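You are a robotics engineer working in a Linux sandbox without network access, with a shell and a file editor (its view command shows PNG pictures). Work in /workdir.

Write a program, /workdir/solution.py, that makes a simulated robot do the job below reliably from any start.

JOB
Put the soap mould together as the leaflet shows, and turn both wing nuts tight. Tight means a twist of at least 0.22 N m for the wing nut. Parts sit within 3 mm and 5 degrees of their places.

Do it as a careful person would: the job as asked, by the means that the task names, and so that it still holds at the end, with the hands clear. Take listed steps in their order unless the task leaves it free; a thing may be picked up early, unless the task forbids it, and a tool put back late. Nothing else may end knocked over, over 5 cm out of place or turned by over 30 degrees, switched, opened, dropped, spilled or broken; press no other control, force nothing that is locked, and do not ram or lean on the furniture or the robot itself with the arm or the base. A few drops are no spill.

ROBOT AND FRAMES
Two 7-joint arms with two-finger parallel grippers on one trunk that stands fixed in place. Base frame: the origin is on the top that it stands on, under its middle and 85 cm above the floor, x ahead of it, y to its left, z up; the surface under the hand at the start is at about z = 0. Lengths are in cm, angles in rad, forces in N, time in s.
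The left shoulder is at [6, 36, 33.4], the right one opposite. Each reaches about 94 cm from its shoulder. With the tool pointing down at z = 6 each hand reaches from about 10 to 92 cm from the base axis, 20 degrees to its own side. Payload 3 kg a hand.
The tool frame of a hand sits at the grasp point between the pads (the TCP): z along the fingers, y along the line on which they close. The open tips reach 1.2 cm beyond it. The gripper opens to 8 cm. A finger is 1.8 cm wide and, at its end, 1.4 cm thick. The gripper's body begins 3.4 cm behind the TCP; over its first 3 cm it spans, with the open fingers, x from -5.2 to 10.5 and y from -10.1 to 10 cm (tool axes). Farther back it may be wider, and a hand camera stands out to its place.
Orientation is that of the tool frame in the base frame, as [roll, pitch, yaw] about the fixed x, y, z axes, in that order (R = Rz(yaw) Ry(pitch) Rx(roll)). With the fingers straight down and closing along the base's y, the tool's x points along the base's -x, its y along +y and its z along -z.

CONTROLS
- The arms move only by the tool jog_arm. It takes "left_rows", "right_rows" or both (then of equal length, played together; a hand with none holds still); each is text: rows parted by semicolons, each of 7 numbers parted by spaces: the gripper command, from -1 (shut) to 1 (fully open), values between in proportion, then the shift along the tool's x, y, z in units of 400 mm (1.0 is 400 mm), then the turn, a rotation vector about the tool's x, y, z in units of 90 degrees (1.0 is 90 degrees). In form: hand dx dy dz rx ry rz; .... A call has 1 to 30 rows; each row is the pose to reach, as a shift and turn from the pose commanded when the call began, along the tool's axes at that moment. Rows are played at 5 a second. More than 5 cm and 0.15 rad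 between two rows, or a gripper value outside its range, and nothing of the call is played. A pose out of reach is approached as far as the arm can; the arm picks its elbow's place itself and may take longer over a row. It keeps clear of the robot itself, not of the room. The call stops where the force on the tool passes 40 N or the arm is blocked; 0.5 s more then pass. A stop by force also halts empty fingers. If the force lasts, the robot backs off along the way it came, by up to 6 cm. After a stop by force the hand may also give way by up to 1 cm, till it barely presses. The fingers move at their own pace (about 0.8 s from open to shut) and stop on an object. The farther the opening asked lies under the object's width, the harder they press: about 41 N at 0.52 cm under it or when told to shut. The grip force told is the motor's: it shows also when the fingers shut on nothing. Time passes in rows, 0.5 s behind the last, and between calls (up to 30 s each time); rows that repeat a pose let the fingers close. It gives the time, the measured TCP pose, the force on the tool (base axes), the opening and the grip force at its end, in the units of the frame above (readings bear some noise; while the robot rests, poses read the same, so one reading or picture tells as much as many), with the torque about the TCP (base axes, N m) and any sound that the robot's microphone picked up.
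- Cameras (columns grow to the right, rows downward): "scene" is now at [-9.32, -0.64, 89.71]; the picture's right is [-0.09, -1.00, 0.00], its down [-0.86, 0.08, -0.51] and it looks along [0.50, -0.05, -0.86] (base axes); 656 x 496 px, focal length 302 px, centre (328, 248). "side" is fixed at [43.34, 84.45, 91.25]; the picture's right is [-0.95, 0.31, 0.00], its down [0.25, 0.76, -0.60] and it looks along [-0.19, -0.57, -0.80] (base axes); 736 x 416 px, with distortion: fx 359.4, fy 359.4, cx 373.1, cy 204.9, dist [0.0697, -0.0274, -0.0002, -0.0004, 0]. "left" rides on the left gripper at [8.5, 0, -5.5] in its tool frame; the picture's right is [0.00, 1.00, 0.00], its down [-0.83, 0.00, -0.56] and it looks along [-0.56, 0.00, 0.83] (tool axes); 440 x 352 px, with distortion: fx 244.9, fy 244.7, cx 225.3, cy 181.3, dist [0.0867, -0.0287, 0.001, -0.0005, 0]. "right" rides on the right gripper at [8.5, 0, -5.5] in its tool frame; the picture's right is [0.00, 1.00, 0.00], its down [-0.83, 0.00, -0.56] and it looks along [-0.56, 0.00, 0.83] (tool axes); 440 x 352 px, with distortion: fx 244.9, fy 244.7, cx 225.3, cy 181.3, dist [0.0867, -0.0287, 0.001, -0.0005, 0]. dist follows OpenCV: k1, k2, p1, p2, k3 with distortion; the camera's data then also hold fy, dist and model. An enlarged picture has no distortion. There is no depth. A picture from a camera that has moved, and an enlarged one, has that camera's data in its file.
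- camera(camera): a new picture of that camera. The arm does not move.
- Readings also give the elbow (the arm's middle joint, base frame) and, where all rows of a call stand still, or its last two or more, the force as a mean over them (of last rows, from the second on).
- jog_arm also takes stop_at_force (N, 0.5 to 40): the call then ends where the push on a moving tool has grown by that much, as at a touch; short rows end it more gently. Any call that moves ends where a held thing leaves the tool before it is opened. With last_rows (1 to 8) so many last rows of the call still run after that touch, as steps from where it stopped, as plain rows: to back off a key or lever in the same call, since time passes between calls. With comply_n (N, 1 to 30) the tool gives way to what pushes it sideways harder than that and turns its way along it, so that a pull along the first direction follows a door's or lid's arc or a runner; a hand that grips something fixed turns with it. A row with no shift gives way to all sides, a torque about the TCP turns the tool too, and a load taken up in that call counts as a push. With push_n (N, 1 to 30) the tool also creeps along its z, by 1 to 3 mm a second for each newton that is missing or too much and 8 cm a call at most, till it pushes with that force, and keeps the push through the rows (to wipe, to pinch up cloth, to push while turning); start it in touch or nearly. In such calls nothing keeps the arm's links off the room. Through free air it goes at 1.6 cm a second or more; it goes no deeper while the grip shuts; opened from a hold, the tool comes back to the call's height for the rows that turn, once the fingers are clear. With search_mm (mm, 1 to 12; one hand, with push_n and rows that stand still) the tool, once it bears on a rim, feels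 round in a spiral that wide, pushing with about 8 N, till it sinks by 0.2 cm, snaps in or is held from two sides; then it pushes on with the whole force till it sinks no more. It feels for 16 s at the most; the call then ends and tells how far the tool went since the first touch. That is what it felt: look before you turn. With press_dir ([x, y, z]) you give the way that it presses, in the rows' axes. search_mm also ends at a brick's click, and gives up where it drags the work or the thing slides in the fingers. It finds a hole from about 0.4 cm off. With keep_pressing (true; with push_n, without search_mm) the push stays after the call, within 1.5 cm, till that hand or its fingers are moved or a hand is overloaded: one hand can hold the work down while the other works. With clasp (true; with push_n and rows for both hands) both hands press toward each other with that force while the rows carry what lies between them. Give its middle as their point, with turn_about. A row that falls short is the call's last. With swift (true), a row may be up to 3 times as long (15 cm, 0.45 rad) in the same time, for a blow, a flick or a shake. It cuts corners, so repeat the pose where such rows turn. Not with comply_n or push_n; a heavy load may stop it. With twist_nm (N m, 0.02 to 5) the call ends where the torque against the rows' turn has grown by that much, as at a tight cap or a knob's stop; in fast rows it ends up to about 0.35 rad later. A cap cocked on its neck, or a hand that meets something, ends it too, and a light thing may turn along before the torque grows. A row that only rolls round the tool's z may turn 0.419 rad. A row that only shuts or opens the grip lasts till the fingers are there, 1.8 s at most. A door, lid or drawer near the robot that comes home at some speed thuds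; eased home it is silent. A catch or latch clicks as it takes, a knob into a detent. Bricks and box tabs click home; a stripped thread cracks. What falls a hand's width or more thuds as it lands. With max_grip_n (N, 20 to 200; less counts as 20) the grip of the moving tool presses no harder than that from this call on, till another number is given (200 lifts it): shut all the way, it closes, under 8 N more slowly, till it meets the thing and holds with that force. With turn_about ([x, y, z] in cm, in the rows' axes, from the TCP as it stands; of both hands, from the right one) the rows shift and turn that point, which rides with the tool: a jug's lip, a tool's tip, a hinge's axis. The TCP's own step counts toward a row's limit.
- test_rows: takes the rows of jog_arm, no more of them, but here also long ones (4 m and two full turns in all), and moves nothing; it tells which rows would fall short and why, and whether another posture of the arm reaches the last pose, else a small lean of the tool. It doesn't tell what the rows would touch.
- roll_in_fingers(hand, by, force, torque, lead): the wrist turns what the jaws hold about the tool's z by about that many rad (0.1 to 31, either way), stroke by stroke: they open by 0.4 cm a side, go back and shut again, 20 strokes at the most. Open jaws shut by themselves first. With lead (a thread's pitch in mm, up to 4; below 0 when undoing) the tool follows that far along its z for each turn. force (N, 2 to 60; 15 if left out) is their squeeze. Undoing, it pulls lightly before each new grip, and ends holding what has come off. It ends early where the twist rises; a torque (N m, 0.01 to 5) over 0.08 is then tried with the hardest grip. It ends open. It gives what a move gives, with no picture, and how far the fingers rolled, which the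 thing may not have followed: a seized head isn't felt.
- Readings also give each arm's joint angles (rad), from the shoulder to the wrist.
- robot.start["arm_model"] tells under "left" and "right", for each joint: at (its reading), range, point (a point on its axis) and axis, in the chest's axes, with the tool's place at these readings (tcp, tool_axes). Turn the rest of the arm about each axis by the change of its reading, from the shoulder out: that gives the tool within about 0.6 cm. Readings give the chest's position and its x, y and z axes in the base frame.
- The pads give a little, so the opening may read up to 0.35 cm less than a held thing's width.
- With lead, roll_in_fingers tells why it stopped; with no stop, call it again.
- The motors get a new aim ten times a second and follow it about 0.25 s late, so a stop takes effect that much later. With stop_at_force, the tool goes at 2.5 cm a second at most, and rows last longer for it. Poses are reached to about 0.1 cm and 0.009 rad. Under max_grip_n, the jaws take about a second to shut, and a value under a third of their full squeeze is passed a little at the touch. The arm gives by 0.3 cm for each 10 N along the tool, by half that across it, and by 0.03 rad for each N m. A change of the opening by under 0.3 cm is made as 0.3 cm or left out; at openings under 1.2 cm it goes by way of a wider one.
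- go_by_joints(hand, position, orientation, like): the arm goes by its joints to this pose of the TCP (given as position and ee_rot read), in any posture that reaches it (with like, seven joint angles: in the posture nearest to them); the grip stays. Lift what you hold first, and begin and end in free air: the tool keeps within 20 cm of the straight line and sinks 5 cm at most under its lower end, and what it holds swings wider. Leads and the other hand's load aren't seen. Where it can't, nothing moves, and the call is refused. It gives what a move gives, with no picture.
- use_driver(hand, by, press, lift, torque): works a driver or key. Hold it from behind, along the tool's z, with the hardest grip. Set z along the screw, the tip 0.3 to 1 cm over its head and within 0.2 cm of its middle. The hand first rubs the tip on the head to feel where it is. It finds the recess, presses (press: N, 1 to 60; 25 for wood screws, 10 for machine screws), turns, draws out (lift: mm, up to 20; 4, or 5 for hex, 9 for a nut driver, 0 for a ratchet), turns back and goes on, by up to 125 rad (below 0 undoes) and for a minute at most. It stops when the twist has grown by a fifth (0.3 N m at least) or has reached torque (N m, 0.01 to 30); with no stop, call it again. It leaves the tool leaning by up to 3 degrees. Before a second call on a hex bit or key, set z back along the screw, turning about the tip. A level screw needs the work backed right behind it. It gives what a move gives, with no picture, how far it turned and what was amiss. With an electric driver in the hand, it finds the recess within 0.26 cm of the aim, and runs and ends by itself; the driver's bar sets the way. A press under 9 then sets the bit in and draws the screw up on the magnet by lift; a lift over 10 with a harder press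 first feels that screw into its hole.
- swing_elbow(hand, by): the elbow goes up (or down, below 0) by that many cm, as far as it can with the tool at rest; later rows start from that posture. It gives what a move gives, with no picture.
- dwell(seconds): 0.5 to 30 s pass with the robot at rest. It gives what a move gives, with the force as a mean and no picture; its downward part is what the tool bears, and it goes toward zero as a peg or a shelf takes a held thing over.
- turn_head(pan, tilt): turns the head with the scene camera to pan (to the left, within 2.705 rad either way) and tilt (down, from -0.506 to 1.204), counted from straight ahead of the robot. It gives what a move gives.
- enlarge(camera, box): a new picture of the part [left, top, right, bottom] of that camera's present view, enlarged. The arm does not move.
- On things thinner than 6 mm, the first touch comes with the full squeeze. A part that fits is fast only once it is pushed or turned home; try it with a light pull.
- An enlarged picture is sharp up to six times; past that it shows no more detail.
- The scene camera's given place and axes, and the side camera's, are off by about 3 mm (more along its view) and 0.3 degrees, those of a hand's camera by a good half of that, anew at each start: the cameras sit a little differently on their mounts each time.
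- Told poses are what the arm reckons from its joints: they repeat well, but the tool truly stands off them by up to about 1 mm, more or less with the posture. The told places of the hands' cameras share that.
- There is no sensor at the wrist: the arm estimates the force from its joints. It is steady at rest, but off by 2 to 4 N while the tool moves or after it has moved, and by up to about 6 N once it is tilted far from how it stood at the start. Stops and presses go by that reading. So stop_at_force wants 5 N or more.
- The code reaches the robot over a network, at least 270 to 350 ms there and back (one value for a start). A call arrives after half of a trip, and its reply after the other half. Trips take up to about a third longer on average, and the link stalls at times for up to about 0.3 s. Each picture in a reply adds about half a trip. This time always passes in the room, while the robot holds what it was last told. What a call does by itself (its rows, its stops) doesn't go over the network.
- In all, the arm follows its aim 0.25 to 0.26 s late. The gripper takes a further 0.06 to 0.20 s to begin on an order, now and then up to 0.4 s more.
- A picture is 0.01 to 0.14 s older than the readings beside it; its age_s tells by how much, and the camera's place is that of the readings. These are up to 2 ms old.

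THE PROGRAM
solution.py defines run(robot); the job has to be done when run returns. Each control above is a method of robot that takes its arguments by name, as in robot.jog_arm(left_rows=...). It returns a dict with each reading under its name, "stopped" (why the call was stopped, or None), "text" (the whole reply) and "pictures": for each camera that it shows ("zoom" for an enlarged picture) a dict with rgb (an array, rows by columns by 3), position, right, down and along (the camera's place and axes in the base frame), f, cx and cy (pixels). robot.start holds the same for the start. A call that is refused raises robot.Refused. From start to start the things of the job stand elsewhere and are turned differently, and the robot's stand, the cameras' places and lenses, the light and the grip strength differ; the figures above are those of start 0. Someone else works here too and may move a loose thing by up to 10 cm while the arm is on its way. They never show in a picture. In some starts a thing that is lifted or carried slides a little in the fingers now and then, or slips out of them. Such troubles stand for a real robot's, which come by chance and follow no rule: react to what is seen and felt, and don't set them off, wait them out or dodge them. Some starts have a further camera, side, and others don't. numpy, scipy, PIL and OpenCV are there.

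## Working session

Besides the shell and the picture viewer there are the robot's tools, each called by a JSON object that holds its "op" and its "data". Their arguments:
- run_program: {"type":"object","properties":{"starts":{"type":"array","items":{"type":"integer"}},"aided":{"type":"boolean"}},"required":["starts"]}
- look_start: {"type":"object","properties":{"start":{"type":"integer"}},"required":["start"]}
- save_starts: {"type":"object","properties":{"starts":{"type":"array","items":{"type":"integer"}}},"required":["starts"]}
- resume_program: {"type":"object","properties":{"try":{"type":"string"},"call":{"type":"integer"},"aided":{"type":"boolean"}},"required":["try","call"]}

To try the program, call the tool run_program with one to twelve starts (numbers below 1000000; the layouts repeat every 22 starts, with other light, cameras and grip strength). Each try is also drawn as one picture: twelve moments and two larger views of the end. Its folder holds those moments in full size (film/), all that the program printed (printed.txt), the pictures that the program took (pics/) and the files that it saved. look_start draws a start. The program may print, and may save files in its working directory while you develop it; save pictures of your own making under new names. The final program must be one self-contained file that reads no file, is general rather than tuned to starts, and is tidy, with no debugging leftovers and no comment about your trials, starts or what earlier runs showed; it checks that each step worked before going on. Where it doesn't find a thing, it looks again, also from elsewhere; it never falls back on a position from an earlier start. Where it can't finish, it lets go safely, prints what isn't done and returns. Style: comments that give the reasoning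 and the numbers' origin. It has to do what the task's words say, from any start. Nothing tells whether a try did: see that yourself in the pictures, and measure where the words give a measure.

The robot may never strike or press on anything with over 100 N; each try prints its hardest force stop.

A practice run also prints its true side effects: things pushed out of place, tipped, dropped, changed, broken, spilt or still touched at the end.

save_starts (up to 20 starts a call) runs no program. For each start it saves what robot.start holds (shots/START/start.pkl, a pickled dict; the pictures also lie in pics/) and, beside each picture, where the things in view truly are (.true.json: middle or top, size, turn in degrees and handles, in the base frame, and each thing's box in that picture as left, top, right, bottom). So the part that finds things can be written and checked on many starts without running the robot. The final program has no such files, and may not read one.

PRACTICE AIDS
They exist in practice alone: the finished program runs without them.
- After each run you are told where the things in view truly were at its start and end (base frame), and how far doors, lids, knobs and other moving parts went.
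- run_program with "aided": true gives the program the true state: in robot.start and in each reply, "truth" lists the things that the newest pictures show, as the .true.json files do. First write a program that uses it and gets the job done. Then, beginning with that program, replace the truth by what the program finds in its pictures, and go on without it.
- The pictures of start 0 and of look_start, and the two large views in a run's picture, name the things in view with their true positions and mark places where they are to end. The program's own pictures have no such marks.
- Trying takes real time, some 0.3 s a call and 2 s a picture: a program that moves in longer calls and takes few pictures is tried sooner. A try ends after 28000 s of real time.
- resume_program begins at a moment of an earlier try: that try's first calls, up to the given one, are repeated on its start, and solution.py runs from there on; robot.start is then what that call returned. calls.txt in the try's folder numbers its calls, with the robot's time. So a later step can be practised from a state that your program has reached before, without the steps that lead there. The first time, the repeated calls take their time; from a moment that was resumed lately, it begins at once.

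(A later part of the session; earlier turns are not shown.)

```bash
cd /workdir && cat dev/src/55_eyes* dev/src/60_plans* 
```

```text
# ----------------------------------------------------------------------------
# Looking
# ----------------------------------------------------------------------------

def zoom(arm, cut):
    return arm.robot.enlarge(camera=arm.side, box=np.round(cut).astype(int).tolist())["pictures"]["zoom"]


def as_picture(arm, shot):
    return Picture(shot, arm.mount, arm.pose @ hand_boxes(arm.width)[:6], arm.wood)


def snap(arm, points=None):
    """A picture of the arm's camera, enlarged so that it just takes in the points."""
    lens = arm.robot.start["pictures"][arm.side]
    size = np.array(lens["rgb"].shape[1::-1], float)
    middle, half = size / 2, size / 2
    if points is not None:
        local = carry(inv(arm.pose @ CAMERA), points)
        pixels = np.clip(lens["f"] * local[:, :2] / np.maximum(local[:, 2:], 1) + (lens["cx"], lens["cy"]), 0, size)
        half = size / 2 * max((np.ptp(pixels, axis=0) / size).max(), 1 / 6)  # sharp up to six times
        middle = np.clip((pixels.min(0) + pixels.max(0)) / 2, half, size - half)
    return as_picture(arm, zoom(arm, np.r_[middle - half, middle + half]))


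def mosaic(arm):
    """The camera's whole view at twice its detail, put together from four enlarged pictures."""
    lens = arm.robot.start["pictures"][arm.side]
    size = np.array(lens["rgb"].shape[1::-1])
    whole = {"rgb": np.zeros((*2 * size[::-1], 3), np.uint8), "f": 2 * lens["f"], "cx": 2 * lens["cx"], "cy": 2 * lens["cy"]}
    for corner in itertools.product((0, 0.48), repeat=2):
        tile = zoom(arm, np.r_[size * corner, size * np.add(corner, 0.52)])
        ratio = whole["f"] / tile["f"]
        origin = [whole[name] - 0.5 - ratio * (tile[name] - 0.5) for name in ("cx", "cy")]
        cv2.warpAffine(np.ascontiguousarray(tile["rgb"]), np.c_[ratio * np.eye(2), origin], (2 * size).tolist(),
                       whole["rgb"], cv2.INTER_LINEAR, cv2.BORDER_TRANSPARENT)
    return as_picture(arm, {**tile, **whole})


def around(point, radius):
    return point + radius * np.r_[np.eye(3), -np.eye(3)]


def go_look(arm, point, radius, unlike=(), yaw=None):
    """Brings the camera to a thing of that radius, to see it from another side than the eyes `unlike`."""
    arm.other.park()
    distance = 16 + radius  # the fingers, 10 cm ahead of the camera, stay well clear of it
    leeway = min(0.4, 0.7 - radius / distance)
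    options = []
    for heading, tilt, aside in itertools.product(
            np.arange(12) * 30 * DEG if yaw is None else [yaw], (0, 17 * DEG, 34 * DEG), (0, -leeway, leeway)):
        tool = from_above((0, 0, 0), heading, tilt)
        # The point lies a little above the picture's middle, clear of the fingers.
        tool[:3, 3] = point - carry(tool @ CAMERA, distance * unit(np.array([aside, -0.1, 1])))
        eye = carry(tool, CAMERA[:3, 3])
        parted = min([np.arccos(np.clip(unit(eye - point) @ unit(seen - point), -1, 1)) for seen in unlike] + [9])
        options.append((3 * max(0, 40 * DEG - parted) + 0.2 * abs(aside) + tilt ** 2 + 0.1 * gap(tool, arm.aim)[1], tool, eye))
    tools = np.array([tool for _, tool, _ in options])
    room = clearance(tools[:, None] @ arm.boxes(), arm.obstacles())
    ranked = []
    for (cost, tool, eye), free in zip(options, room):
        if free > 2:
            hidden = sum(shape.hides(carry(inv(where), around(point, 0.8)), carry(inv(where), eye)).mean()
                         for shape, where in arm.bench.hiders()[1:]
                         if np.linalg.norm(carry(where, shape.middle) - point) > 1.5)
            ranked.append((cost + 2 * hidden + 0.3 * (4 - free), tool))
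    ranked.sort(key=lambda option: option[0])
    best = (np.inf, None, None)
    for cost, tool in ranked:
        if cost + 0.3 > best[0]:
            break
        joints, strain = arm.posture(tool, arm.joints)
        if cost + strain < best[0] and arm.route(tool, joints):
            best = (cost + strain, tool, joints)
    if best[1] is None:
        raise Setback(f"the {arm.side} camera cannot get there")
    arm.travel(*best[1:])


def close_ups(arms, point, radius):
    """Two pictures of a place from different sides, by the first arm that gets there."""
    for arm in arms:
        pictures = []
        try:
            for _ in range(2):
                go_look(arm, point, radius, [picture.eye for picture in pictures])
                pictures.append(snap(arm, around(point, radius + 1.5)))
            return pictures
        except Setback:
            continue
    raise Setback("no camera gets there")


def overlook(arm, eye, yaw=0.0):
    """Brings the camera to a place, looking straight down."""
    arm.other.park()
    tool = from_above((0, 0, 0), yaw, np.arcsin(-CAMERA[0, 2]))
    tool[:3, 3] = eye - carry(tool, CAMERA[:3, 3])
    arm.travel(tool)


def calibrate(arm, earlier=()):
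    """Measures the base, and how the camera sits on the hand, by looking from three sides."""
    bench, pictures = arm.bench, list(earlier)
    for yaw in (0, -90 * DEG, 90 * DEG, 45 * DEG, -45 * DEG):
        if len(pictures) < 3 + len(earlier):
            try:
                go_look(arm, carry(bench.frame, BASE_TOP * Z), 14, yaw=yaw)
            except Setback:
                continue
            pictures.append(snap(arm, carry(bench.frame, BASE.corners * (1.15, 1.1, 0.3))))
    if len(pictures) < 2:
        raise Setback(f"the {arm.side} camera does not get a view of the base")
    bench.frame, arm.mount = fit_base(bench.frame, pictures, bench.hiders()[1:])
    for picture in pictures:
        picture.camera = picture.told @ arm.mount
    arm.wood = np.median([wood_hue(picture, bench.frame) for picture in pictures], 0)


# ----------------------------------------------------------------------------
# Choosing how to take a part
# ----------------------------------------------------------------------------

Grasp = collections.namedtuple("Grasp", "tool width cost")  # tool: its pose in the part's frame
Plan = collections.namedtuple("Plan", "arm part grasp target cost")


def opening_for(width):
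    """4 mm to spare on each side. Under 1.2 cm the jaws would go by way of a wider opening."""
    return max(width + 0.8, 1.25)


@functools.cache
def grasps(kind):
    """The ways to hold a kind of part."""
    shape, found = SHAPES[kind], []
    (length, thickness, height), all_round = shape.high - shape.low, range(-180, 180, 10)

    def add(point, closing, straight, width, tilts, cost=0.0, pads=((0, 0),)):
        """Fingers along `straight`, or tilted about the line of closing. `point` lies at one of
        `pads`, which are places on the pad: along the tool's x and z."""
        for tilt, side, (aside, ahead) in itertools.product(tilts, (1, -1), pads):
            tool = tool_pose(point, side * closing, carry(turn(closing, tilt * DEG), straight)) @ shift(-aside, 0, -ahead)
            found.append(Grasp(tool, width, cost + abs(aside) + ahead ** 2))

    if kind == "wing nut":
        # Only the wings' tips give a hold that leaves the hole free.
        add((0, 0, 1.8), X, -Z, 4.1, all_round, pads=list(itertools.product((0, -0.35, 0.35), (0.15, 0.45, 0.7))))
    elif kind == "clamp block":
        for level, (closing, width) in itertools.product((1.1, 2.7, 4.5), ((Y, 2.6), (X, 3.6))):
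            add((0, 0, level), closing, -Z, width, all_round, pads=((0, 0), (0, 0.6)))
        add((0.65, 0, 4.9), X, -Z, 4.9, all_round, 0.3, pads=((0, 0), (0, 0.4)))
    else:
        # The pads lie between the notches: on a whole tooth, and in the mould within a cell
        # or, half off the board's end, outside the sides.
        places = (2.1, 6.4) if kind in ("side", "long divider") else (2.7, 3.3, 7.55)
        for place, way in itertools.product(places, (1, -1)):
            cost = 0.15 * place + (place > 7)
            for depth in (0.35, 0.05):
                add((way * place, 0, height - depth), Y, -Z, thickness, range(-45, 46, 15), cost + 0.35 - depth)
            add((way * place, 0, 0.35), Y, Z, thickness, range(-45, 46, 15), cost)
            for face in (1, -1):
                # A flat board is taken by its edges, with the tips just short of what it lies on.
                add((way * place, face * (thickness / 2 - 1.3), height / 2), Z, face * Y, height, [0], cost)
        if kind in ("end", "cross divider"):
            # Their tops are plain: only an end in the camera's view tells if they slide in the fingers.
            ends = [(length / 2, 0, height), (-length / 2, 0, height)]
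            for k, grasp in enumerate(found):
                local = carry(inv(grasp.tool @ CAMERA), ends)
                found[k] = grasp._replace(cost=grasp.cost + 3 * (np.abs(local[:, 1] / local[:, 2]).min() > 0.6))
    hands = np.array([grasp.tool @ hand_boxes(opening_for(grasp.width)) for grasp in found])
    return [grasp for grasp, room in zip(found, clearance(hands, shape.boxes)) if room > 0.1]


def crowding(obstacles, tools, widths):
    """What it costs to come down to these tool poses with open fingers; inf where the hand would touch."""
    opened = {width: hand_boxes(opening_for(width)) for width in set(widths)}
    hands = np.array(tools)[:, None] @ np.array([opened[width] for width in widths])
    fingers, body = np.full((2, len(hands)), 2.0)
    for height in (0, 1.5, 3, 5):
        free = (fingers > 0.04) & (body > 0.3)
        for room, boxes in ((fingers, hands[free, :6]), (body, hands[free, 6:])):
            room[free] = np.minimum(room[free], clearance(lifted(boxes, height), obstacles, 2))
    cost = 3 * np.maximum(0, 0.5 - fingers) + np.maximum(0, 1.5 - body)
    return np.where((fingers > 0.04) & (body > 0.3), cost, np.inf)


def slant(tool, where=np.eye(4)):
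    """What it costs that the tool does not point down; inf from a little past level on."""
    angle = np.arccos(np.clip(-where[2, :3] @ tool[:3, 2], -1, 1))
    return angle / (35 * DEG) if angle < 101 * DEG else np.inf


def ways_to_take(bench, part):
    """The grasps for which there is room where a part lies, with their costs."""
    choice = [grasp for grasp in grasps(part.kind) if slant(grasp.tool, part.pose) < 2]
    if not choice:
        return []
    costs = crowding(bench.boxes((part,)), [part.pose @ grasp.tool for grasp in choice], [grasp.width for grasp in choice])
    return [(cost + grasp.cost + 0.5 * slant(grasp.tool, part.pose), grasp)
            for cost, grasp in zip(costs, choice) if cost < np.inf]


def plan_move(arms, part, targets):
    """The easiest way for one arm to take a part to one of `targets`, pairs of cost and pose; or None."""
    obstacles = arms[0].bench.boxes((part,))
    pairs = ((cost + extra + slant(grasp.tool, target), grasp, target)
             for cost, grasp in ways_to_take(arms[0].bench, part) for extra, target in targets)
    pairs = sorted((pair for pair in pairs if pair[0] < np.inf), key=lambda pair: pair[0])
    best, reaches, tried = Plan(None, part, None, None, np.inf), {}, 0
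    for first in range(0, len(pairs), 300):
        batch = pairs[first:first + 300]
        if batch[0][0] > best.cost or tried > 150:
            break
        costs = crowding(obstacles, [target @ grasp.tool for _, grasp, target in batch], [pair[1].width for pair in batch])
        costs += [pair[0] for pair in batch]
        for k, arm in itertools.product(costs.argsort()[:40], arms):
            _, grasp, target = batch[k]
            cost = costs[k] + 0.5 * (arm is not arms[0])  # changing arms takes two long moves
            if cost + 0.3 < best.cost:
                if (arm, id(grasp)) not in reaches:
                    reaches[arm, id(grasp)] = arm.posture(lifted(part.pose @ grasp.tool, 6), None, part.pose @ grasp.tool)
                joints, strain = reaches[arm, id(grasp)]
                if cost + strain < best.cost:
                    tried += 1
                    cost += strain + arm.posture(lifted(target @ grasp.tool, 8), joints, target @ grasp.tool)[1]
                    best = min(best, Plan(arm, part, grasp, target, cost), key=lambda plan: plan.cost)
    return best if best.arm else None


def seat_poses(bench, kind, seat):
    """The poses of a part that count as being in its seat."""
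    count = {"clamp block": 1, "wing nut": 12}.get(kind, 2)
    return [(0, bench.frame @ seat @ turn(Z, 2 * np.pi * k / count)) for k in range(count)]


def set_down_poses(bench, part):
    """Costs and poses for a block or a nut on a level, free spot between the robot and the base."""
    spots = carry(bench.frame, list(itertools.product((-23, -20, -13), range(-27, 16, 3), [0])))
    spots[:, 2] = bench.floor(spots)
    pads = np.array([box((x - 2.5, x + 2.5), (y - 2.5, y + 2.5), (1.5, 5)) for x, y, _ in spots])
    room = np.minimum(clearance(pads[:, None], bench.stand[1:], 12) - 4, clearance(
        pads[:, None], np.concatenate([other.boxes for other in bench.parts if other is not part]), 8))
    costs = 0.02 * np.linalg.norm(spots - part.middle, axis=1) + 0.3 * (8 - room)
    # A nut let go 20 degrees off upright rocks onto its foot: it topples only from 40 on.
    # Lying is a step on the way, for a part that is upside down or hemmed in.
    leans = [(abs(lean) / 15, turn(X, lean * DEG)) for lean in ((0, -10, 10, -20, 20) if part.kind == "wing nut" else [0])]
    leans += [(8, turn(X, side * 90 * DEG)) for side in (1, -1)]
    leans += [(8, turn(Y, -90 * DEG))] * (part.kind == "clamp block")
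    poses = []
    for k, yaw, (extra, lean) in itertools.product(costs.argsort()[:6], np.arange(12) * 30 * DEG, leans):
        turned = turn(Z, yaw) @ lean @ pose(-part.shape.middle)
        poses.append((costs[k] + extra, pose(spots[k] - carry(turned, part.shape.corners)[:, 2].min() * Z) @ turned))
    return poses
```

```bash
cd /workdir && cat dev/src/70_hands* dev/src/80_job*; cat dev/hooks.py dev/trace.py dev/mk.py
```

```text
# ----------------------------------------------------------------------------
# Taking and placing
# ----------------------------------------------------------------------------

class Lost(Setback):
    """A part is not where it was thought to be."""

    def __init__(self, part, how):
        super().__init__(f"the {part.kind} {how}")
        self.part = part


def lower(arm, goal, force=8):
    """Straight to a tool pose and 3 mm on, as the arm gives that much, unless something stops
    the tool. Returns how far short of the pose it is then."""
    way = unit(goal[:3, 3] - arm.pose[:3, 3])
    arm.line(pose(0.3 * way) @ goal @ inv(arm.pose) @ arm.aim, stride=0.4, stop_at_force=force)
    return (goal[:3, 3] - arm.pose[:3, 3]) @ way


def check_grip(arm):
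    """The jaws stay apart by the part's width, less the give of the pads, while they hold it."""
    part = arm.held
    if not max(arm.grasp.width - 0.45, 0.15) < arm.width < arm.grasp.width + 0.3:
        arm.held = None
        raise Lost(part, "is not in the fingers")


def look_at_hold(arm, picture):
    """Measures how the part lies in the fingers. The pads keep it in their plane."""
    part = arm.held
    for reach in (0.25, 0.7):
        where, support = fit_pose(part.shape, arm.pose @ arm.hold, [picture], (0.3, 0.05, 0.3, 0.003, 0.08, 0.01),
                                  [], reach, arm.pose[:3, :3])
        if support > 0.4:
            arm.hold, part.pose = inv(arm.pose) @ where, where
            return
    raise Setback(f"the {part.kind} does not lie in the fingers as it should")


def take(plan):
    """Takes the part and lifts it clear."""
    arm, part, grasp = plan.arm, plan.part, plan.grasp
    arm.other.park()
    arm.grip(opening_for(grasp.width))
    arm.hover(part.pose @ grasp.tool, 5)
    # It may have been moved since it was seen, but it still rests at the same height.
    picture = snap(arm, np.r_[carry(part.pose, part.shape.corners), around(part.middle, 3.5)])
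    where, support = fit_pose(part.shape, part.pose, [picture], (0.2, 0.2, 0.02, 0.01, 0.01, 0.05),
                              arm.bench.hiders((part,)), 0.35)
    if support < 0.4:
        raise Lost(part, "is no longer where it was")
    part.pose = where
    goal = where @ grasp.tool
    arm.line(lifted(goal, 2.5))
    stopped = arm.line(goal @ inv(arm.pose) @ arm.aim, stride=0.5, stop_at_force=8)
    if stopped and gap(goal, arm.pose)[0] > 0.3:
        raise Lost(part, "was not found by the fingers")
    if stopped:
        arm.line(lifted(arm.aim, 0.1))  # off the floor, so that the fingers can slide
    arm.grip(0)
    arm.held, arm.grasp, arm.hold = part, grasp, inv(grasp.tool)
    check_grip(arm)
    arm.line(arm.above(arm.aim, 2), stride=1.5)
    check_grip(arm)


def let_go(arm):
    """Opens the fingers and rises clear of the part."""
    part, arm.held = arm.held, None
    part.pose = arm.pose @ arm.hold
    arm.grip(opening_for(arm.grasp.width))
    arm.line(arm.above(arm.aim, 5), stride=2)


def bring(arm, target, height):
    """Carries the held part to some height over a pose, and measures its hold there."""
    arm.hover(target @ inv(arm.hold), height)
    check_grip(arm)
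    look_at_hold(arm, snap(arm))


def set_down(plan):
    """Puts the held part on the table or the board."""
    arm, part = plan.arm, plan.part
    bring(arm, plan.target, 3)
    goal = plan.target @ inv(arm.hold)
    arm.line(lifted(goal, 1))
    lower(arm, goal, 5)
    check_grip(arm)
    let_go(arm)
    if part.pose[2, 2] > 0.8:
        part.pose = pose(plan.target[:3, 3]) @ turn(Z, yaw_of(plan.target))


# How far over its seat each kind first meets the mould.
ENTRY = {"side": BASE_TOP - GROOVE_FLOOR, "long divider": BASE_TOP - GROOVE_FLOOR, "end": MOULD_TOP - BASE_TOP,
         "cross divider": MOULD_TOP - BASE_TOP, "clamp block": STUD_TOP - BASE_TOP, "wing nut": STUD_TOP - THREAD_TOP}


def see_mould(bench, picture):
    """The mould's frame as a picture has it, which takes out what the arm is off by just there."""
    boards = [part for part in bench.seated() if part.shape.size > 10]
    shape = assembly(tuple((part.kind, *step_of(part.seat).round(6)) for part in boards))
    return fit_pose(shape, bench.frame, [picture], (0.1, 0.1, 0.05, 0.002, 0.002, 0.005), bench.hiders(boards)[1:], 0.25)[0]


def put_in(plan):
    """Puts the held part into its seat, steering by pictures that show both it and the base."""
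    arm, part, bench = plan.arm, plan.part, plan.arm.bench
    seat, entry = inv(bench.frame) @ plan.target, ENTRY[part.kind]
    bring(arm, plan.target, entry + 2)
    arm.line(lifted(plan.target, entry + 1.5) @ inv(arm.hold))
    for height in (0.8, 0.3):
        picture = snap(arm)
        look_at_hold(arm, picture)
        goal = see_mould(bench, picture) @ seat @ inv(arm.hold)
        # Going on from the commanded pose takes out what the arm is off by.
        arm.line(lifted(goal, entry + height) @ inv(arm.pose) @ arm.aim)
    short = lower(arm, goal)
    if short > entry - 0.25:
        arm.play([arm.aim] * 2, push_n=10, search_mm=3, press_dir=(-arm.aim[2, :3]).tolist())
        short = arm.pose[2, 3] - goal[2, 3]
    check_grip(arm)
    if short > 0.2:
        raise Setback(f"the {part.kind} stopped {10 * short:.0f} mm over its seat")
    let_go(arm)
    part.pose, part.seat = plan.target, seat


# ----------------------------------------------------------------------------
# The job
# ----------------------------------------------------------------------------

QUARTER = turn(Z, 90 * DEG)
# The leaflet's steps: each part's kind and its seat in the frame of the mould. A nut goes as
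# far as the start of its thread; a block's lip points at the middle.
LEAFLET = ([("side", shift(x, 0, GROOVE_FLOOR) @ QUARTER) for x in (SIDE_X, -SIDE_X)]
           + [("long divider", shift(0, 0, GROOVE_FLOOR) @ QUARTER)]
           + [("end", shift(0, y, BASE_TOP)) for y in (END_Y, -END_Y)]
           + [("cross divider", shift(0, y, BASE_TOP)) for y in (0, CELL_Y, -CELL_Y)]
           + [("clamp block", shift(0, way * STUD_Y, BASE_TOP) @ turn(Z, -way * 90 * DEG)) for way in (1, -1)]
           + [("wing nut", shift(0, y, THREAD_TOP)) for y in (STUD_Y, -STUD_Y)])
KIT = collections.Counter(kind for kind, _ in LEAFLET)
# Places for the camera that between them look behind everything on the bench.
OUTLOOKS = [(31, -3, 50), (28, -20, 42), (30, 16, 42), (42, -6, 42)]


class Job:
    def __init__(self, robot):
        readings, self.bench = dict(robot.start), Bench()
        self.left, self.right = (Arm(robot, side, readings, self.bench) for side in ("left", "right"))
        self.left.other, self.right.other = self.right, self.left

    @property
    def arms(self):
        """Both arms, the one that is over the bench first."""
        return sorted((self.left, self.right), key=lambda arm: abs(arm.pose[1, 3]))

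    def loose(self, kind):
        return [part for part in self.bench.parts if part.kind == kind and part.seat is None]

    def missing(self, kind):
        return KIT[kind] - sum(part.kind == kind for part in self.bench.parts)

    # Finding things

    def survey(self):
        """Finds the base, measures both cameras on it and finds the parts."""
        bench = self.bench
        for arm in self.arms:
            arm.line(shift(-8, 0, max(4, 38 - arm.aim[2, 3])) @ arm.aim)
        for eye in OUTLOOKS:
            overlook(self.left, eye)
            picture = mosaic(self.left)
            frame, support = find_base(picture)
            if support > 0.45:
                break
        else:
            raise Setback("the base is nowhere to be seen")
        bench.frame = frame
        bench.parts = [Part(kind, frame @ slot) for kind, slot in SLOTS]
        calibrate(self.left, [picture])
        picture.wood = self.left.wood
        for part, (_, slot) in zip(bench.parts, SLOTS):
            part.pose = bench.frame @ slot
        bench.parts = [part for part in bench.parts if verify(
            part.kind, part.pose, [picture], bench.hiders((part,)), (0.3, 0.05, 0.02, 0.02, 0.005, 0.005), 0.3)[1] > 0.45]
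        self.search(picture)
        calibrate(self.right)

    def search(self, picture):
        """Looks closely at whatever in a wide picture may be a missing part."""
        bench = self.bench
        guesses = {kind: [Part(kind, where) for where, score in sightings(kind, picture, bench) if score > 0.35]
                   for kind in KIT if self.missing(kind)}
        likely = {kind: parts[:self.missing(kind)] for kind, parts in guesses.items()}
        bench.parts += sum(likely.values(), [])  # to keep the hand off them meanwhile
        for kind, parts in guesses.items():
            for part in parts[:len(likely[kind]) + 2]:
                if part in bench.parts:
                    bench.parts.remove(part)
                if self.missing(kind):
                    self.confirm(part)

    def confirm(self, part):
        """Adds a part to the known ones if close pictures show it near its pose."""
        pictures = close_ups([arm for arm in self.arms if arm.wood is not None], part.middle, part.shape.size / 2)
        part.pose, support = recognise(part.kind, pictures, part.middle, self.bench)
        if support > 0.48:
            self.bench.parts.append(part)

    def find(self, kind):
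        """Looks from one place after another until no part of a kind is missing."""
        for eye in OUTLOOKS:
            if self.missing(kind):
                overlook(self.left, eye)
                self.search(mosaic(self.left))
        if not self.loose(kind):
            raise Setback(f"no {kind} is to be seen")

    # Putting together

    def fit_next(self, kind, seat):
        """One go at a step of the leaflet; tells whether the part is in."""
        self.find(kind)
        plans = [plan_move(self.arms, part, seat_poses(self.bench, kind, seat)) for part in self.loose(kind)]
        if any(plans):
            plan = min(filter(None, plans), key=lambda plan: plan.cost)
            take(plan)
            put_in(plan)
            return True
        if SHAPES[kind].size < 10:
            plans = [plan_move(self.arms, part, set_down_poses(self.bench, part)) for part in self.loose(kind)]
            if any(plans):
                plan = min(filter(None, plans), key=lambda plan: plan.cost)
                take(plan)
                set_down(plan)
                return False
        raise Setback(f"there is no way to take the {kind}")

    def recover(self, setback):
        print(f"Setback: {setback}")
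        for arm in self.arms:
            if arm.held:
                raise setback
            if arm.pose[2, 3] < 20:
                arm.grip(max(arm.opening, opening_for(arm.width)))
                arm.line(arm.above(arm.aim, 5))
        if isinstance(setback, Lost):
            self.bench.parts.remove(setback.part)

    def assemble(self):
        for kind, seat in LEAFLET:
            for _ in range(5):
                try:
                    if self.fit_next(kind, seat):
                        break
                except Setback as setback:
                    self.recover(setback)
            else:
                raise Setback(f"the {kind} is not in")


def run(robot):
    job = Job(robot)
    try:
        job.survey()
        job.assemble()
    except Setback as setback:
        print(f"Not done: {setback}")
_Q = [0]
def _quiet(name):
    f = globals()[name]
    def g(*a, **k):
        _Q[0] += 1
        try: return f(*a, **k)
        finally: _Q[0] -= 1
    globals()[name] = g
_quiet('recognise'); _quiet('verify'); _quiet('sightings')
for _n in ('recognise', 'sightings', 'verify', 'fit_pose'): _record(_n)
_wrap('recognise', lambda kind, pics, point, b: f"{kind} {point}", lambda r, *a: f"{r[1]:.2f} {_p(r[0])}")
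_wrap('sightings', lambda kind, *a, **k: kind, lambda r, *a, **k: [(w[:3, 3].round(1).tolist(), round(float(s), 2)) for w, s in r[:5]])
_wrap('plan_move', None, _plan)
for _n in ('take', 'put_in', 'set_down'): _wrap(_n, _plan)
_wrap('calibrate', lambda arm, *a: arm.side, lambda r, arm, *a: f"{arm.bench.frame[:3,3]} {yaw_of(arm.bench.frame)/DEG:.2f} {step_of(arm.mount)*[1,1,1,57,57,57]}")
_wrap('lower', None, lambda r, *a, **k: f"{r:.2f}")
_wrap('look_at_hold', None, lambda r, arm, *a, **k: f"{step_of(arm.grasp.tool @ arm.hold)*[1,1,1,57,57,57]}")
_wrap('fit_pose', None, lambda r, shape, guess, *a, **k: f"{([n for n in SHAPES if SHAPES[n] is shape]+['MOULD'])[0]} {r[1]:.2f} {_p(r[0])} moved {step_of(inv(guess)@r[0])*[1,1,1,57,57,57]}" if not _Q[0] else '#')
_wrap('fit_next', _mark, None, Job)
_wrap('recover', lambda j, s: f"SETBACK {s}", None, Job)
_log0 = log
def log(*a):
    if not any((isinstance(x, str) and x == '#') for x in a): _log0(*a)
_wrap('route', None, lambda r, *a, **k: '#' if r else 'NONE', Arm)


# ---------------- dev only ----------------
import pickle as _pk, time as _tm, traceback as _tb, base64 as _b64
np.set_printoptions(suppress=True, precision=2, linewidth=200)
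_LOG = []; _TAPE = []; _STATES = {}; _N = [0]; _D = [0]; _TRUTH = [None]; _T = [0]; _JOB = [None]
RESUME = None
def log(*a):
    _LOG.append(f"{_N[0]:4d} {_T[0]:6.1f} " + "  " * _D[0] + " ".join(str(x) for x in a))
class _Rec:
    def __init__(s, r): s._r = r; s.start = r.start; s.Refused = r.Refused
    def __getattr__(s, name):
        def call(**k):
            try: rep = getattr(s._r, name)(**k)
            except s.Refused as e:
                log('REFUSED', name, e); _TAPE.append((name, k, str(e))); raise
            _N[0] += 1; _T[0] = rep.get('t', _T[0])
            if rep.get('truth'): _TRUTH[0] = rep['truth']
            c = dict(rep)
            if c.get('pictures'): c['pictures'] = {n: dict(p, rgb=cv2.imencode('.png', np.ascontiguousarray(p['rgb']))[1]) for n, p in c['pictures'].items()}
            _TAPE.append((name, k, c))
            if name not in ('enlarge', 'camera', 'test_rows'):
                side = k.get('hand') or ('left' if 'left_rows' in k else 'right')
                o = {a: (np.round(b, 2).tolist() if not isinstance(b, str) else b) for a, b in k.items() if a not in ('left_rows', 'right_rows', 'hand', 'position', 'orientation', 'like')}
                extra = [l for l in rep['text'].split('\n') if any(w in l.lower() for w in ('sound', 'microphone', 'felt', 'sank', 'search'))]
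                log('.', name[:3], side[0], np.array(rep[side + '_position']), 'F', np.array(rep[side + '_wrist_force']), 'M', np.array(rep[side + '_torque']), 'w', rep[side + '_gripper_width'], o or '', (rep['stopped'] or '')[:90].replace('the force on the tool changed by as much as was asked','TOUCH'), extra or '')
            return rep
        return call
def _p(T):
    J = _JOB[0]
    if J is not None and J.bench.frame is not None: T = inv(J.bench.frame) @ T
    return f"{T[:3,3]} r{Rotation.from_matrix(T[:3,:3]).as_euler('xyz',degrees=True).round(1)}"
def _wrap(name, before=None, after=None, owner=None):
    f = getattr(owner, name) if owner else globals()[name]
    def g(*a, **k):
        if before: log(name, before(*a, **k))
        _D[0] += bool(before); t0 = _tm.process_time()
        try: r = f(*a, **k)
        finally: _D[0] -= bool(before)
        if after: log(name, '->', after(r, *a, **k), f'{_tm.process_time()-t0:.1f}s')
        return r
    setattr(owner, name, g) if owner else globals().__setitem__(name, g)
def _tl(T): return round(np.arctan2(T[2, 0], -T[2, 2]) / DEG)
def _plan(p, *a, **k):
    if p is None: return 'NONE'
    return f"{p.arm.side} {p.part.kind} c{p.cost:.1f} at{p.grasp.tool[:3,3]} w{p.grasp.width:.2f} tilt {_tl(p.part.pose@p.grasp.tool)}->{_tl(p.target@p.grasp.tool)} from {_p(p.part.pose)} to {_p(p.target)}"
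def _state(job):
    return _pk.dumps(dict(frame=job.bench.frame, parts=[{k: v for k, v in p.__dict__.items() if k != 'shape'} for p in job.bench.parts],
        arms={a.side: dict(mount=a.mount, wood=a.wood, aim=a.aim, opening=a.opening, trail=a.trail[-6:]) for a in job.arms}))
def _restore(job, s):
    s = _pk.loads(s); job.bench.frame = s['frame']; job.bench.parts = []
    for d in s['parts']:
        p = Part(d['kind'], d['pose']); p.__dict__.update(d); job.bench.parts.append(p)
    for a in job.arms: a.__dict__.update(s['arms'][a.side])
def _mark(job, *a):
    if not any(arm.held for arm in job.arms): _STATES[_N[0]] = _state(job)
    return 'STATE ' + ' '.join(x if isinstance(x, str) else getattr(x, 'kind', None) or str(x[:3, 3]) for x in a)
_FITS = []; _PICS = {}; _KEEP = []; _SEATS = {}
def _conv(x):
    if isinstance(x, Picture):
        if id(x) not in _PICS: _KEEP.append(x); _PICS[id(x)] = cv2.imencode('.png', x.rgb.round().astype(np.uint8))[1]
        return dict(PIC=id(x), v={k: (v if k != 'fingers' else [f for _, f in v]) for k, v in x.__dict__.items() if k != 'rgb'})
    if isinstance(x, Shape):
        return dict(SHAPE=([n for n in SHAPES if SHAPES[n] is x] + [n for n, v in globals().items() if v is x] + [_SEATS.get(id(x))])[0])
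    if isinstance(x, Bench): return dict(BENCH=(x.frame, x.stand, [{k: v for k, v in p.__dict__.items() if k != 'shape'} for p in x.parts]))
    if isinstance(x, (list, tuple)): return [_conv(y) for y in x]
    return x
def _record(name):
    f = globals()[name]
    def g(*a, **k):
        c = _conv(a) if not _Q[0] else None
        r = f(*a, **k)
        if c is not None: _FITS.append((_N[0], name, c, {n: _conv(v) for n, v in k.items()}, _conv(r), _TRUTH[0]))
        return r
    globals()[name] = g
_assembly = assembly
def assembly(seats):
    s = _assembly(seats); _SEATS[id(s)] = seats; return s
#HOOKS
_run = run
def run(robot):
    _TAPE.append(('start', {}, robot.start))
    init = Job.__init__
    def _init(job, r):
        init(job, r); _JOB[0] = job
        if RESUME:
            _N[0] = RESUME[0]; _restore(job, _b64.b64decode(RESUME[1])); job.survey = lambda: None
    Job.__init__ = _init
    try: _run(_Rec(robot))
    except Exception: log(_tb.format_exc()); print(_tb.format_exc()[-600:])
    finally:
        open('log.txt', 'w').write('\n'.join(_LOG) + '\n')
        _pk.dump(dict(tape=_TAPE, states=_STATES, fits=_FITS, pics=_PICS, resume=RESUME), open('tape.pkl', 'wb'))
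        print('calls', _N[0], 't', _T[0], 'cpu', round(_tm.process_time()))
"""mk.py [run_folder call]: builds solution.py with the trace (and a state to resume from)"""
import sys,glob,pickle,base64
src=''.join(open(f).read() for f in sorted(glob.glob('/workdir/dev/src/*.py')))
open('/workdir/dev/lib.py','w').write(src)
tr=open('/workdir/dev/trace.py').read().replace('#HOOKS',open('/workdir/dev/hooks.py').read())
if len(sys.argv)>2:
    st=pickle.load(open(f'/workdir/runs/{sys.argv[1]}/tape.pkl','rb'))['states']; n=int(sys.argv[2])
    tr=tr.replace('RESUME = None',f'RESUME = ({n}, {base64.b64encode(st[n])!r})')
if len(sys.argv)>3: tr=tr.replace('_run = run',open(sys.argv[3]).read()+'\n_run = run')
open('/workdir/solution.py','w').write(src+tr)
```

```bash
cd /workdir && cat dev/src/30_vision* dev/src/35_search*
```

```text
# ----------------------------------------------------------------------------
# Pictures, and fitting a shape's edges to them
# ----------------------------------------------------------------------------

CUBE = Shape([slab((-1, 1), (-1, 1), (-1, 1))], 1)
# Hue is told as log(red / green) and log(blue / green), less those of the base's wood, which takes
# out the camera's cast. For each kind: its hue in light, in shade, and the spread about that line.
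HUES = {"side": ((0, 0), (0.17, -0.33), 0.04), "long divider": ((-0.22, 0.33), (-0.07, 0.11), 0.04),
        "end": ((0.13, -0.02), (0.16, -0.14), 0.04), "cross divider": ((-0.8, 0.72), (-0.5, 0.53), 0.1),
        "clamp block": ((0.09, 0.1), (0.16, 0), 0.04), "wing nut": ((-0.24, 0.32), (-0.12, 0.22), 0.035)}


def hue(rgb):
    logs = np.log(rgb + 3)
    return logs[..., ::2] - logs[..., 1:2]


class Picture:
    """An enlarged picture of a hand's camera; these have no distortion."""

    def __init__(self, shot, mount, fingers, wood=None):
        self.told = pose(shot["position"], Rotation.from_matrix(
            np.c_[shot["right"], shot["down"], shot["along"]]).as_matrix())
        self.camera = self.told @ mount
        self.focal, self.centre = shot["f"], np.array([shot["cx"], shot["cy"]]) - 0.5
        self.rgb = cv2.GaussianBlur(np.asarray(shot["rgb"], np.float32), (0, 0), 0.7)
        self.size = np.array(self.rgb.shape[1::-1])
        self.fingers = [(CUBE, finger) for finger in fingers]
        self.wood = wood

    @property
    def eye(self):
        return self.camera[:3, 3]

    def pixels(self, local):
        """Where points given in the camera's own frame show."""
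        return self.focal * local[..., :2] / np.maximum(local[..., 2:], 0.5) + self.centre

    def project(self, points):
        return self.pixels(carry(inv(self.camera), points))

    def rays(self, pixels):
        return unit(np.insert((pixels - self.centre) / self.focal, 2, 1, axis=-1)) @ self.camera[:3, :3].T

    def scale(self, point):
        """Pixels for a cm at a point."""
        return self.focal / max(carry(inv(self.camera), point)[2], 5)

    def shows(self, pixels):
        return ((pixels > 3) & (pixels < self.size - 4)).all(-1)

    def colours(self, pixels):
        if not pixels.size:
            return np.zeros((*pixels.shape[:-1], 3))
        flat = pixels.reshape(len(pixels), -1, 2).astype(np.float32)
        found = cv2.remap(self.rgb, flat, None, cv2.INTER_LINEAR, borderMode=cv2.BORDER_REPLICATE)
        return found.reshape(*pixels.shape[:-1], 3)

    def likeness(self, kind, rgb):
        """How much some colours are like those of a kind of part (0 to 1)."""
        lit, shaded, spread_ = map(np.array, HUES[kind])
        off, way = hue(rgb) - self.wood - lit, shaded - lit
        off -= np.clip(off @ way / (way @ way), 0, 1)[..., None] * way
        return np.exp(-0.5 * (off ** 2).sum(-1) / spread_ ** 2)

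    def sees(self, points, hiders):
        """Which points are in the picture and behind none of `hiders`, pairs of shape and pose."""
        seen = self.shows(self.project(points))
        for shape, where in [*hiders, *self.fingers]:
            back = np.linalg.inv(where)
            seen[seen] = ~shape.hides(carry(back, points[seen]), carry(back, self.eye))
        return seen

    def edges_of(self, shape, where, hiders):
        """The shape's edge points that show, and the direction across each in the picture."""
        facing = (shape.faces * (carry(inv(where), self.eye) - shape.points)[:, None]).sum(2) > 0
        index = np.flatnonzero(~shape.smooth | (facing[:, 0] != facing[:, 1]))
        index = index[self.sees(carry(where, shape.points[index]), [(shape, where), *hiders])]
        points = shape.points[index]
        along = unit(self.project(carry(where, points + 0.01 * shape.ways[index])) - self.project(carry(where, points)))
        return points, along[:, ::-1] * (-1, 1)

    def find_edges(self, pixels, across, reach):
        """How far across from each pixel the likeliest edge lies, and how clear it is (0 to 1)."""
        steps = np.arange(-np.ceil(reach) - 2, np.ceil(reach) + 3)
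        aside = np.array([-2, 0, 2])[:, None, None] * (across[:, ::-1] * (-1, 1))[:, None, None]
        profile = self.colours(pixels[:, None, None] + aside + steps[:, None] * across[:, None, None]).mean(1)
        # Contrast counts against the brightness, so that edges in shade weigh the same.
        slope = np.linalg.norm(profile[:, 2:] - profile[:, :-2], axis=2) / (profile.mean((1, 2))[:, None] + 25)
        before, peak, after = slope[:, :-2], slope[:, 1:-1], slope[:, 2:]
        offset = steps[2:-2] + np.clip(0.5 * (after - before) / np.maximum(2 * peak - before - after, 1e-6), -1, 1)
        clear = np.where((peak >= before) & (peak > after), np.clip((peak - 0.04) / (peak + 0.04), 0, 1), 0)
        best = np.arange(len(pixels)), (clear / (1 + (1.5 * offset / reach) ** 2)).argmax(1)
        return offset[best], clear[best]


def fit_edges(shape, pictures, seen_from, slack, hiders=(), reach=0.3):
    """Finds the values that lay a shape's edges on those in the pictures.

    `seen_from(values)` gives the shape's pose in each camera's frame; `slack` is how far each value
    may be expected to lie from zero, and `reach` how many cm the edges may be off at first.
    """
    slack = np.asarray(slack, float)
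    values = np.zeros(len(slack))
    for narrow in (1, 0.6, 0.35, 0.2, 0.1):
        matches = []
        for picture, local in zip(pictures, seen_from(values)):
            where = picture.camera @ local
            scale = picture.scale(carry(where, shape.middle))
            points, across = picture.edges_of(shape, where, hiders)
            pixels, span = picture.pixels(carry(local, points)), max(2.0, narrow * reach * scale)
            offset, clear = picture.find_edges(pixels, across, span)
            # Neighbours on an edge err together: a picture counts for 30 points at most.
            trust = clear / (0.4 + 0.01 * scale) ** 2 * min(1, 30 / max(len(points), 1))
            matches.append((points, across, (pixels * across).sum(1) + offset, trust, np.full(len(points), span / 3)))

        def misses(values):
            return np.concatenate([(picture.pixels(carry(local, points)) * across).sum(1) - found for
                                   picture, local, (points, across, found, _, _) in zip(pictures, seen_from(values), matches)])

        trust, tolerance = (np.concatenate([match[k] for match in matches]) for k in (3, 4))
        for loosen in (3, 1.5, 1):
            miss = misses(values)
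            slopes = np.array([misses(values + 1e-4 * step) - miss for step in np.eye(len(values))]) / 1e-4
            weighted = slopes * trust / (1 + (miss / (loosen * tolerance)) ** 2)
            values = values - np.linalg.solve(weighted @ slopes.T + np.diag(slack ** -2), weighted @ miss + values / slack ** 2)
    return values


def fit_pose(shape, guess, pictures, slack, hiders=(), reach=0.3, axes=np.eye(3)):
    """The pose near `guess` that fits the pictures, and how well they support it (0 to 1).

    `slack` is how far the guess may be off, along and about `axes`.
    """
    pivot = pose(carry(guess, shape.middle), axes)

    def placed(values):
        return pivot @ from_step(values[:6]) @ inv(pivot) @ guess

    # The arm stands up to 1 mm off, differently from one place to the next. The newest picture
    # rules, as the hand acts from there; the older ones may shift a little.
    def seen_from(values):
        shifts = np.r_[values[6:], 0, 0].reshape(-1, 2)
        return [shift(*moved) @ inv(picture.camera) @ placed(values) for picture, moved in zip(pictures, shifts)]

    values = fit_edges(shape, pictures, seen_from, [*slack] + [0.06] * (2 * len(pictures) - 2), hiders, reach)
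    support = np.concatenate([edge_support(shape, picture.camera @ local, picture, hiders)
                              for picture, local in zip(pictures, seen_from(values))])
    return placed(values), support.sum() / max(len(support), 20)


def edge_support(shape, where, picture, hiders=()):
    """For each of a shape's edge points in view, how well an edge of the picture lies on it (0 to 1)."""
    points, across = picture.edges_of(shape, where, hiders)
    near = 1 + 0.04 * picture.scale(carry(where, shape.middle))
    offset, clear = picture.find_edges(picture.project(carry(where, points)), across, near)
    return clear * np.clip(2 - 2 * np.abs(offset) / near, 0, 1)


# ----------------------------------------------------------------------------
# Searching a picture for a shape
# ----------------------------------------------------------------------------

def directions(count):
    """Unit vectors spread evenly over the sphere (a golden spiral)."""
    z, angle = 1 - (2 * np.arange(count) + 1) / count, np.arange(count) * np.pi * (3 - np.sqrt(5))
    return np.c_[np.sqrt(1 - z * z) * np.cos(angle), np.sqrt(1 - z * z) * np.sin(angle), z]


VIEWS = directions(300)


@functools.cache
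def templates(shape):
    """For each of VIEWS, points that show from there: 24 on edges that run lengthwise,
    24 on the other edges and 16 on faces."""
    def some(which, count):
        return np.flatnonzero(which)[np.linspace(0, which.sum() - 1, count).astype(int)]

    edges, spots = [], []
    for eye in shape.middle + 40 * VIEWS:
        facing = (shape.faces * (eye - shape.points)[:, None]).sum(2) > 0
        shown = (~shape.smooth | (facing[:, 0] != facing[:, 1])) & ~shape.hides(shape.points, eye)
        lengthwise = np.abs(shape.ways[:, 0]) > 0.8
        edges.append(np.r_[some(shown & lengthwise, 24), some(shown & ~lengthwise, 24)])
        spots.append(some(~shape.hides(shape.spots, eye), 16))
    return np.array(edges), np.array(spots)


class Sweep:
    """A picture made ready for sliding one shape over it."""

    def __init__(self, picture, kind, point, reach, bench):
        self.picture, self.shape = picture, SHAPES.get(kind, BASE)
        likeness = picture.likeness(kind, picture.rgb) if kind in HUES else np.ones(picture.rgb.shape[:2])
        # Parts that are known already account for the edges and colours where they show.
        unknown = np.ones(picture.rgb.shape[:2], np.float32)
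        for each in itertools.chain(*(part.boxes for part in bench.parts)):
            corners = picture.project(carry(each, CUBE.corners))
            cv2.fillConvexPoly(unknown, cv2.convexHull(np.int32(corners.round())), 0.2)
        # Coarse enough to forgive the steps between turns: 50 px for a nut, 115 for a side.
        self.shrink = min(1, (30 / self.shape.size + 4) / picture.scale(point))
        rgb, likeness, unknown = (cv2.resize(each, None, fx=self.shrink, fy=self.shrink, interpolation=cv2.INTER_AREA)
                                  for each in (picture.rgb, likeness, unknown))
        # For 8 directions, how clear an edge lies across each within a pixel of every place.
        dx, dy = (cv2.Sobel(rgb, cv2.CV_32F, *order) / 4 for order in ((1, 0), (0, 1)))
        slopes = np.array([np.linalg.norm(np.cos(angle) * dx + np.sin(angle) * dy, axis=2)
                           for angle in np.arange(8) * np.pi / 8]) / (cv2.blur(rgb.mean(2), (5, 5)) + 25)
        slopes = np.maximum(0, slopes - 1.5 * np.roll(slopes, 4, 0) - 0.03)
        layers = [cv2.GaussianBlur(cv2.dilate(slope / (slope + 0.08), np.ones((3, 3))), (0, 0), 0.8) for slope in slopes]
        self.half = int(reach * self.shrink * picture.scale(point)) + 1
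        self.width = 2 * self.half + 1
        layers = np.uint8(255 * np.array(layers + [likeness]) * cv2.erode(unknown, np.ones((3, 3))))
        layers = np.pad(layers, [(0, 0)] + [(self.width,) * 2] * 2)
        self.windows = np.lib.stride_tricks.sliding_window_view(layers, (self.width,) * 2, (1, 2))

    def slide(self, turns, point):
        """For each turn, the best score within reach of a point, and the ray to the shape's middle there."""
        picture, shape = self.picture, self.shape

        def pixels(points):
            return (picture.project(point + (points - shape.middle) @ turns.transpose(0, 2, 1)) + 0.5) * self.shrink - 0.5

        def means(layers, places):
            corners = places.round().astype(int) + self.width - self.half
            columns, rows = np.clip(corners, 0, np.array(self.windows.shape[2:0:-1]) - 1).T
            return sum(self.windows[index].astype(np.uint16) for index in zip(layers.T, rows, columns)) / (255 * len(rows))

        edges, spots = (each[((picture.eye - point) @ turns @ VIEWS.T).argmax(1)] for each in templates(shape))
        places = pixels(shape.points[edges])
        along = pixels(shape.points[edges] + 0.01 * shape.ways[edges]) - places
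        layers = (np.arctan2(along[..., 1], along[..., 0]) * 8 / np.pi + 4).round().astype(int) % 8
        # Long straight lines are everywhere: the ends and notches have to show as well.
        outline = np.sqrt(means(layers[:, :24], places[:, :24]) * means(layers[:, 24:], places[:, 24:]))
        colour = means(np.full(spots.shape, 8), pixels(shape.spots[spots]))
        scores = (outline * (0.3 + 0.7 * np.sqrt(colour))).reshape(len(turns), -1)
        moves = np.c_[np.divmod(scores.argmax(1), self.width)][:, ::-1] - self.half
        return scores.max(1), picture.rays(picture.project(point) + moves / self.shrink)


def turns_of(kind, ups):
    """The ways for a part to lie with one of `ups`, in its own frame, upward.

    The yaws lie so close that none of its points is over 0.4 cm off the nearest.
    """
    if kind != "clamp block":
        ups = ups[ups[:, 1] >= 0]  # the others look the same after half a turn
    count = 72 if SHAPES[kind].size > 10 else 24
    level = Rotation.from_euler("zy", np.c_[-np.arctan2(ups[:, 1], ups[:, 0]), -np.arccos(ups[:, 2])]).as_matrix()
    yaws = Rotation.from_euler("z", np.arange(count)[:, None] * 2 * np.pi / count).as_matrix()
    return (yaws[:, None] @ level).reshape(-1, 3, 3)


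def likely_turns(kind, resting):
    """The turns in which a part rests on a level top, or else those in which it may lean as well."""
    ups = np.r_[np.eye(3), -np.eye(3)] if resting else np.r_[np.eye(3), -np.eye(3), directions(200)]
    return turns_of(kind, ups[np.abs(ups[:, 0]) < 0.4] if SHAPES[kind].size > 10 else ups)


def sightings(kind, picture, bench):
    """Poses in which a wide picture may show a part that is not yet known, and their scores, the best first."""
    shape, turns = SHAPES[kind], likely_turns(kind, resting=True)
    rises = -((shape.corners - shape.middle) @ turns[:, 2].T).min(0)
    sweep = Sweep(picture, kind, np.array([30, 0, 2]), 3.5, bench)
    tops = np.concatenate([bench.frame @ [BOARD, BASE.boxes[0]]]
                          + [part.boxes for part in bench.parts if part.seat is not None])
    solids = np.concatenate([bench.stand, bench.frame @ SURROUNDINGS, tops] + [part.boxes for part in bench.parts])
    found = []
    for x, y in itertools.product(np.arange(6, 60, 6), np.arange(-54, 55, 6)):
        # It may lie on the table, on the board or on what stands of the mould.
        below = tops[clearance(tops[:, None], box((x - 3, x + 3), (y - 3, y + 3), (0, 9))[None]) < 0]
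        for floor in {0, *np.round(below[:, 2, 3] + np.abs(below[:, 2, :3]).sum(1), 1)}:
            point = np.array([x, y, floor + 1.2])
            if picture.shows(picture.project(point)):
                scores, rays = sweep.slide(turns, point)
                best = scores.argmax()
                middle = picture.eye + rays[best] * (floor + rises[best] - picture.eye[2]) / rays[best, 2]
                where = pose(middle, turns[best]) @ pose(-shape.middle)
                if clearance(where @ shape.boxes, solids) > -1:
                    found.append((scores[best], where, middle))
    found.sort(key=lambda each: -each[0])
    found = [(score, where) for k, (score, where, middle) in enumerate(found)
             if all(np.linalg.norm((middle - better)[:2]) > 2 for _, _, better in found[:k])]
    fits = [(score, *verify(kind, where, [picture], bench.hiders())) for score, where in found[:10]]
    return sorted(((where, np.sqrt(score * support)) for score, where, support in fits), key=lambda fit: -fit[1])


def colour_support(kind, where, pictures, hiders):
    """How much the faces of a part that would show there have its colour (0 to 1)."""
    spots = carry(where, SHAPES[kind].spots)
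    likeness = np.concatenate([picture.likeness(kind, picture.colours(picture.project(
        spots[picture.sees(spots, [(SHAPES[kind], where), *hiders])]))) for picture in pictures])
    return likeness.sum() / max(len(likeness), 5)


def verify(kind, guess, pictures, hiders, slack=(0.4, 0.4, 0.4, 0.1, 0.1, 0.1), reach=0.5, axes=np.eye(3)):
    """Fits a part to the pictures from a guess; tells how well its edges and colour agree."""
    where, support = fit_pose(SHAPES[kind], guess, pictures, slack, hiders, reach, axes)
    return where, support * min(1, 0.4 + 2 * colour_support(kind, where, pictures, hiders))


def recognise(kind, pictures, point, bench):
    """The pose near a point that best fits close pictures from different sides, and how well."""
    shape, turns, hiders = SHAPES[kind], likely_turns(kind, resting=False), bench.hiders()
    scores, rays = map(np.array, zip(*[Sweep(picture, kind, point, 2.5, bench).slide(turns, point) for picture in pictures]))
    # The middle lies where the rays of the pictures come nearest to each other.
    square = np.eye(3) - rays[..., :, None] * rays[..., None, :]
    eyes = np.array([picture.eye for picture in pictures])[:, None, :, None]
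    middles = np.linalg.solve(square.sum(0) + 0.01 * np.eye(3), (square @ eyes).sum(0) + 0.01 * point[:, None])
    sunk = -((shape.corners - shape.middle) @ turns[:, 2].T).min(0) - middles[:, 2, 0]
    score = scores.mean(0) - 0.1 * (np.linalg.norm(square @ (middles - eyes), axis=(2, 3)).max(0) + np.maximum(0, sunk))
    fits = []
    for _ in range(8):
        best = score.argmax()
        guess = pose(middles[best, :, 0], turns[best]) @ pose(-shape.middle)
        fits.append(verify(kind, guess, pictures, hiders))
        score[(turns * turns[best]).sum((1, 2)) > 1 + 2 * np.cos(12 * DEG)] = -1
    return max(fits, key=lambda fit: fit[1])


def find_base(picture):
    """The mould's frame as one picture from high above tells it, and how well that fits."""
    turns = Rotation.from_euler("z", np.arange(-45, 46, 3)[:, None] * DEG).as_matrix()
    point = picture.eye * (1, 1, 0) + BASE.middle
    scores, rays = Sweep(picture, "base", point, 22, Bench()).slide(turns, point)
    ray = rays[scores.argmax()]
    guess = pose(picture.eye + ray * (point - picture.eye)[2] / ray[2], turns[scores.argmax()]) @ pose(-BASE.middle)
    return fit_pose(BASE, guess, [picture], (1, 1, 0.05, 0.001, 0.001, 0.05), reach=1)


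def wood_hue(picture, frame):
    """The hue of the base's top, between its grooves."""
    spots = list(itertools.product((-7.2, -3, 3, 7.2), range(-10, 11, 2), [BASE_TOP]))
    return np.median(hue(picture.colours(picture.project(carry(frame, spots)))), 0)


def fit_base(guess, pictures, hiders):
    """The mould's frame, and the camera's mount, from pictures taken with the hand turned differently."""
    def frame(values):
        return guess @ shift(*values[:3]) @ turn(Z, values[3])

    def seen_from(values):
        shifts = values[10:].reshape(-1, 3)
        return [shift(*moved) @ inv(picture.told @ from_step(values[4:10])) @ frame(values)
                for picture, moved in zip(pictures, shifts)]

    # The board lies flat on the table. The mount may be 2 mm and 0.2 degrees off, the arm 0.5 mm.
    slack = [1, 1, 0.05, 0.02] + [0.25] * 3 + [0.004] * 3 + [0.04] * (3 * len(pictures))
    values = fit_edges(BASE, pictures, seen_from, slack, hiders, reach=0.7)
    return frame(values), from_step(values[4:10])
```

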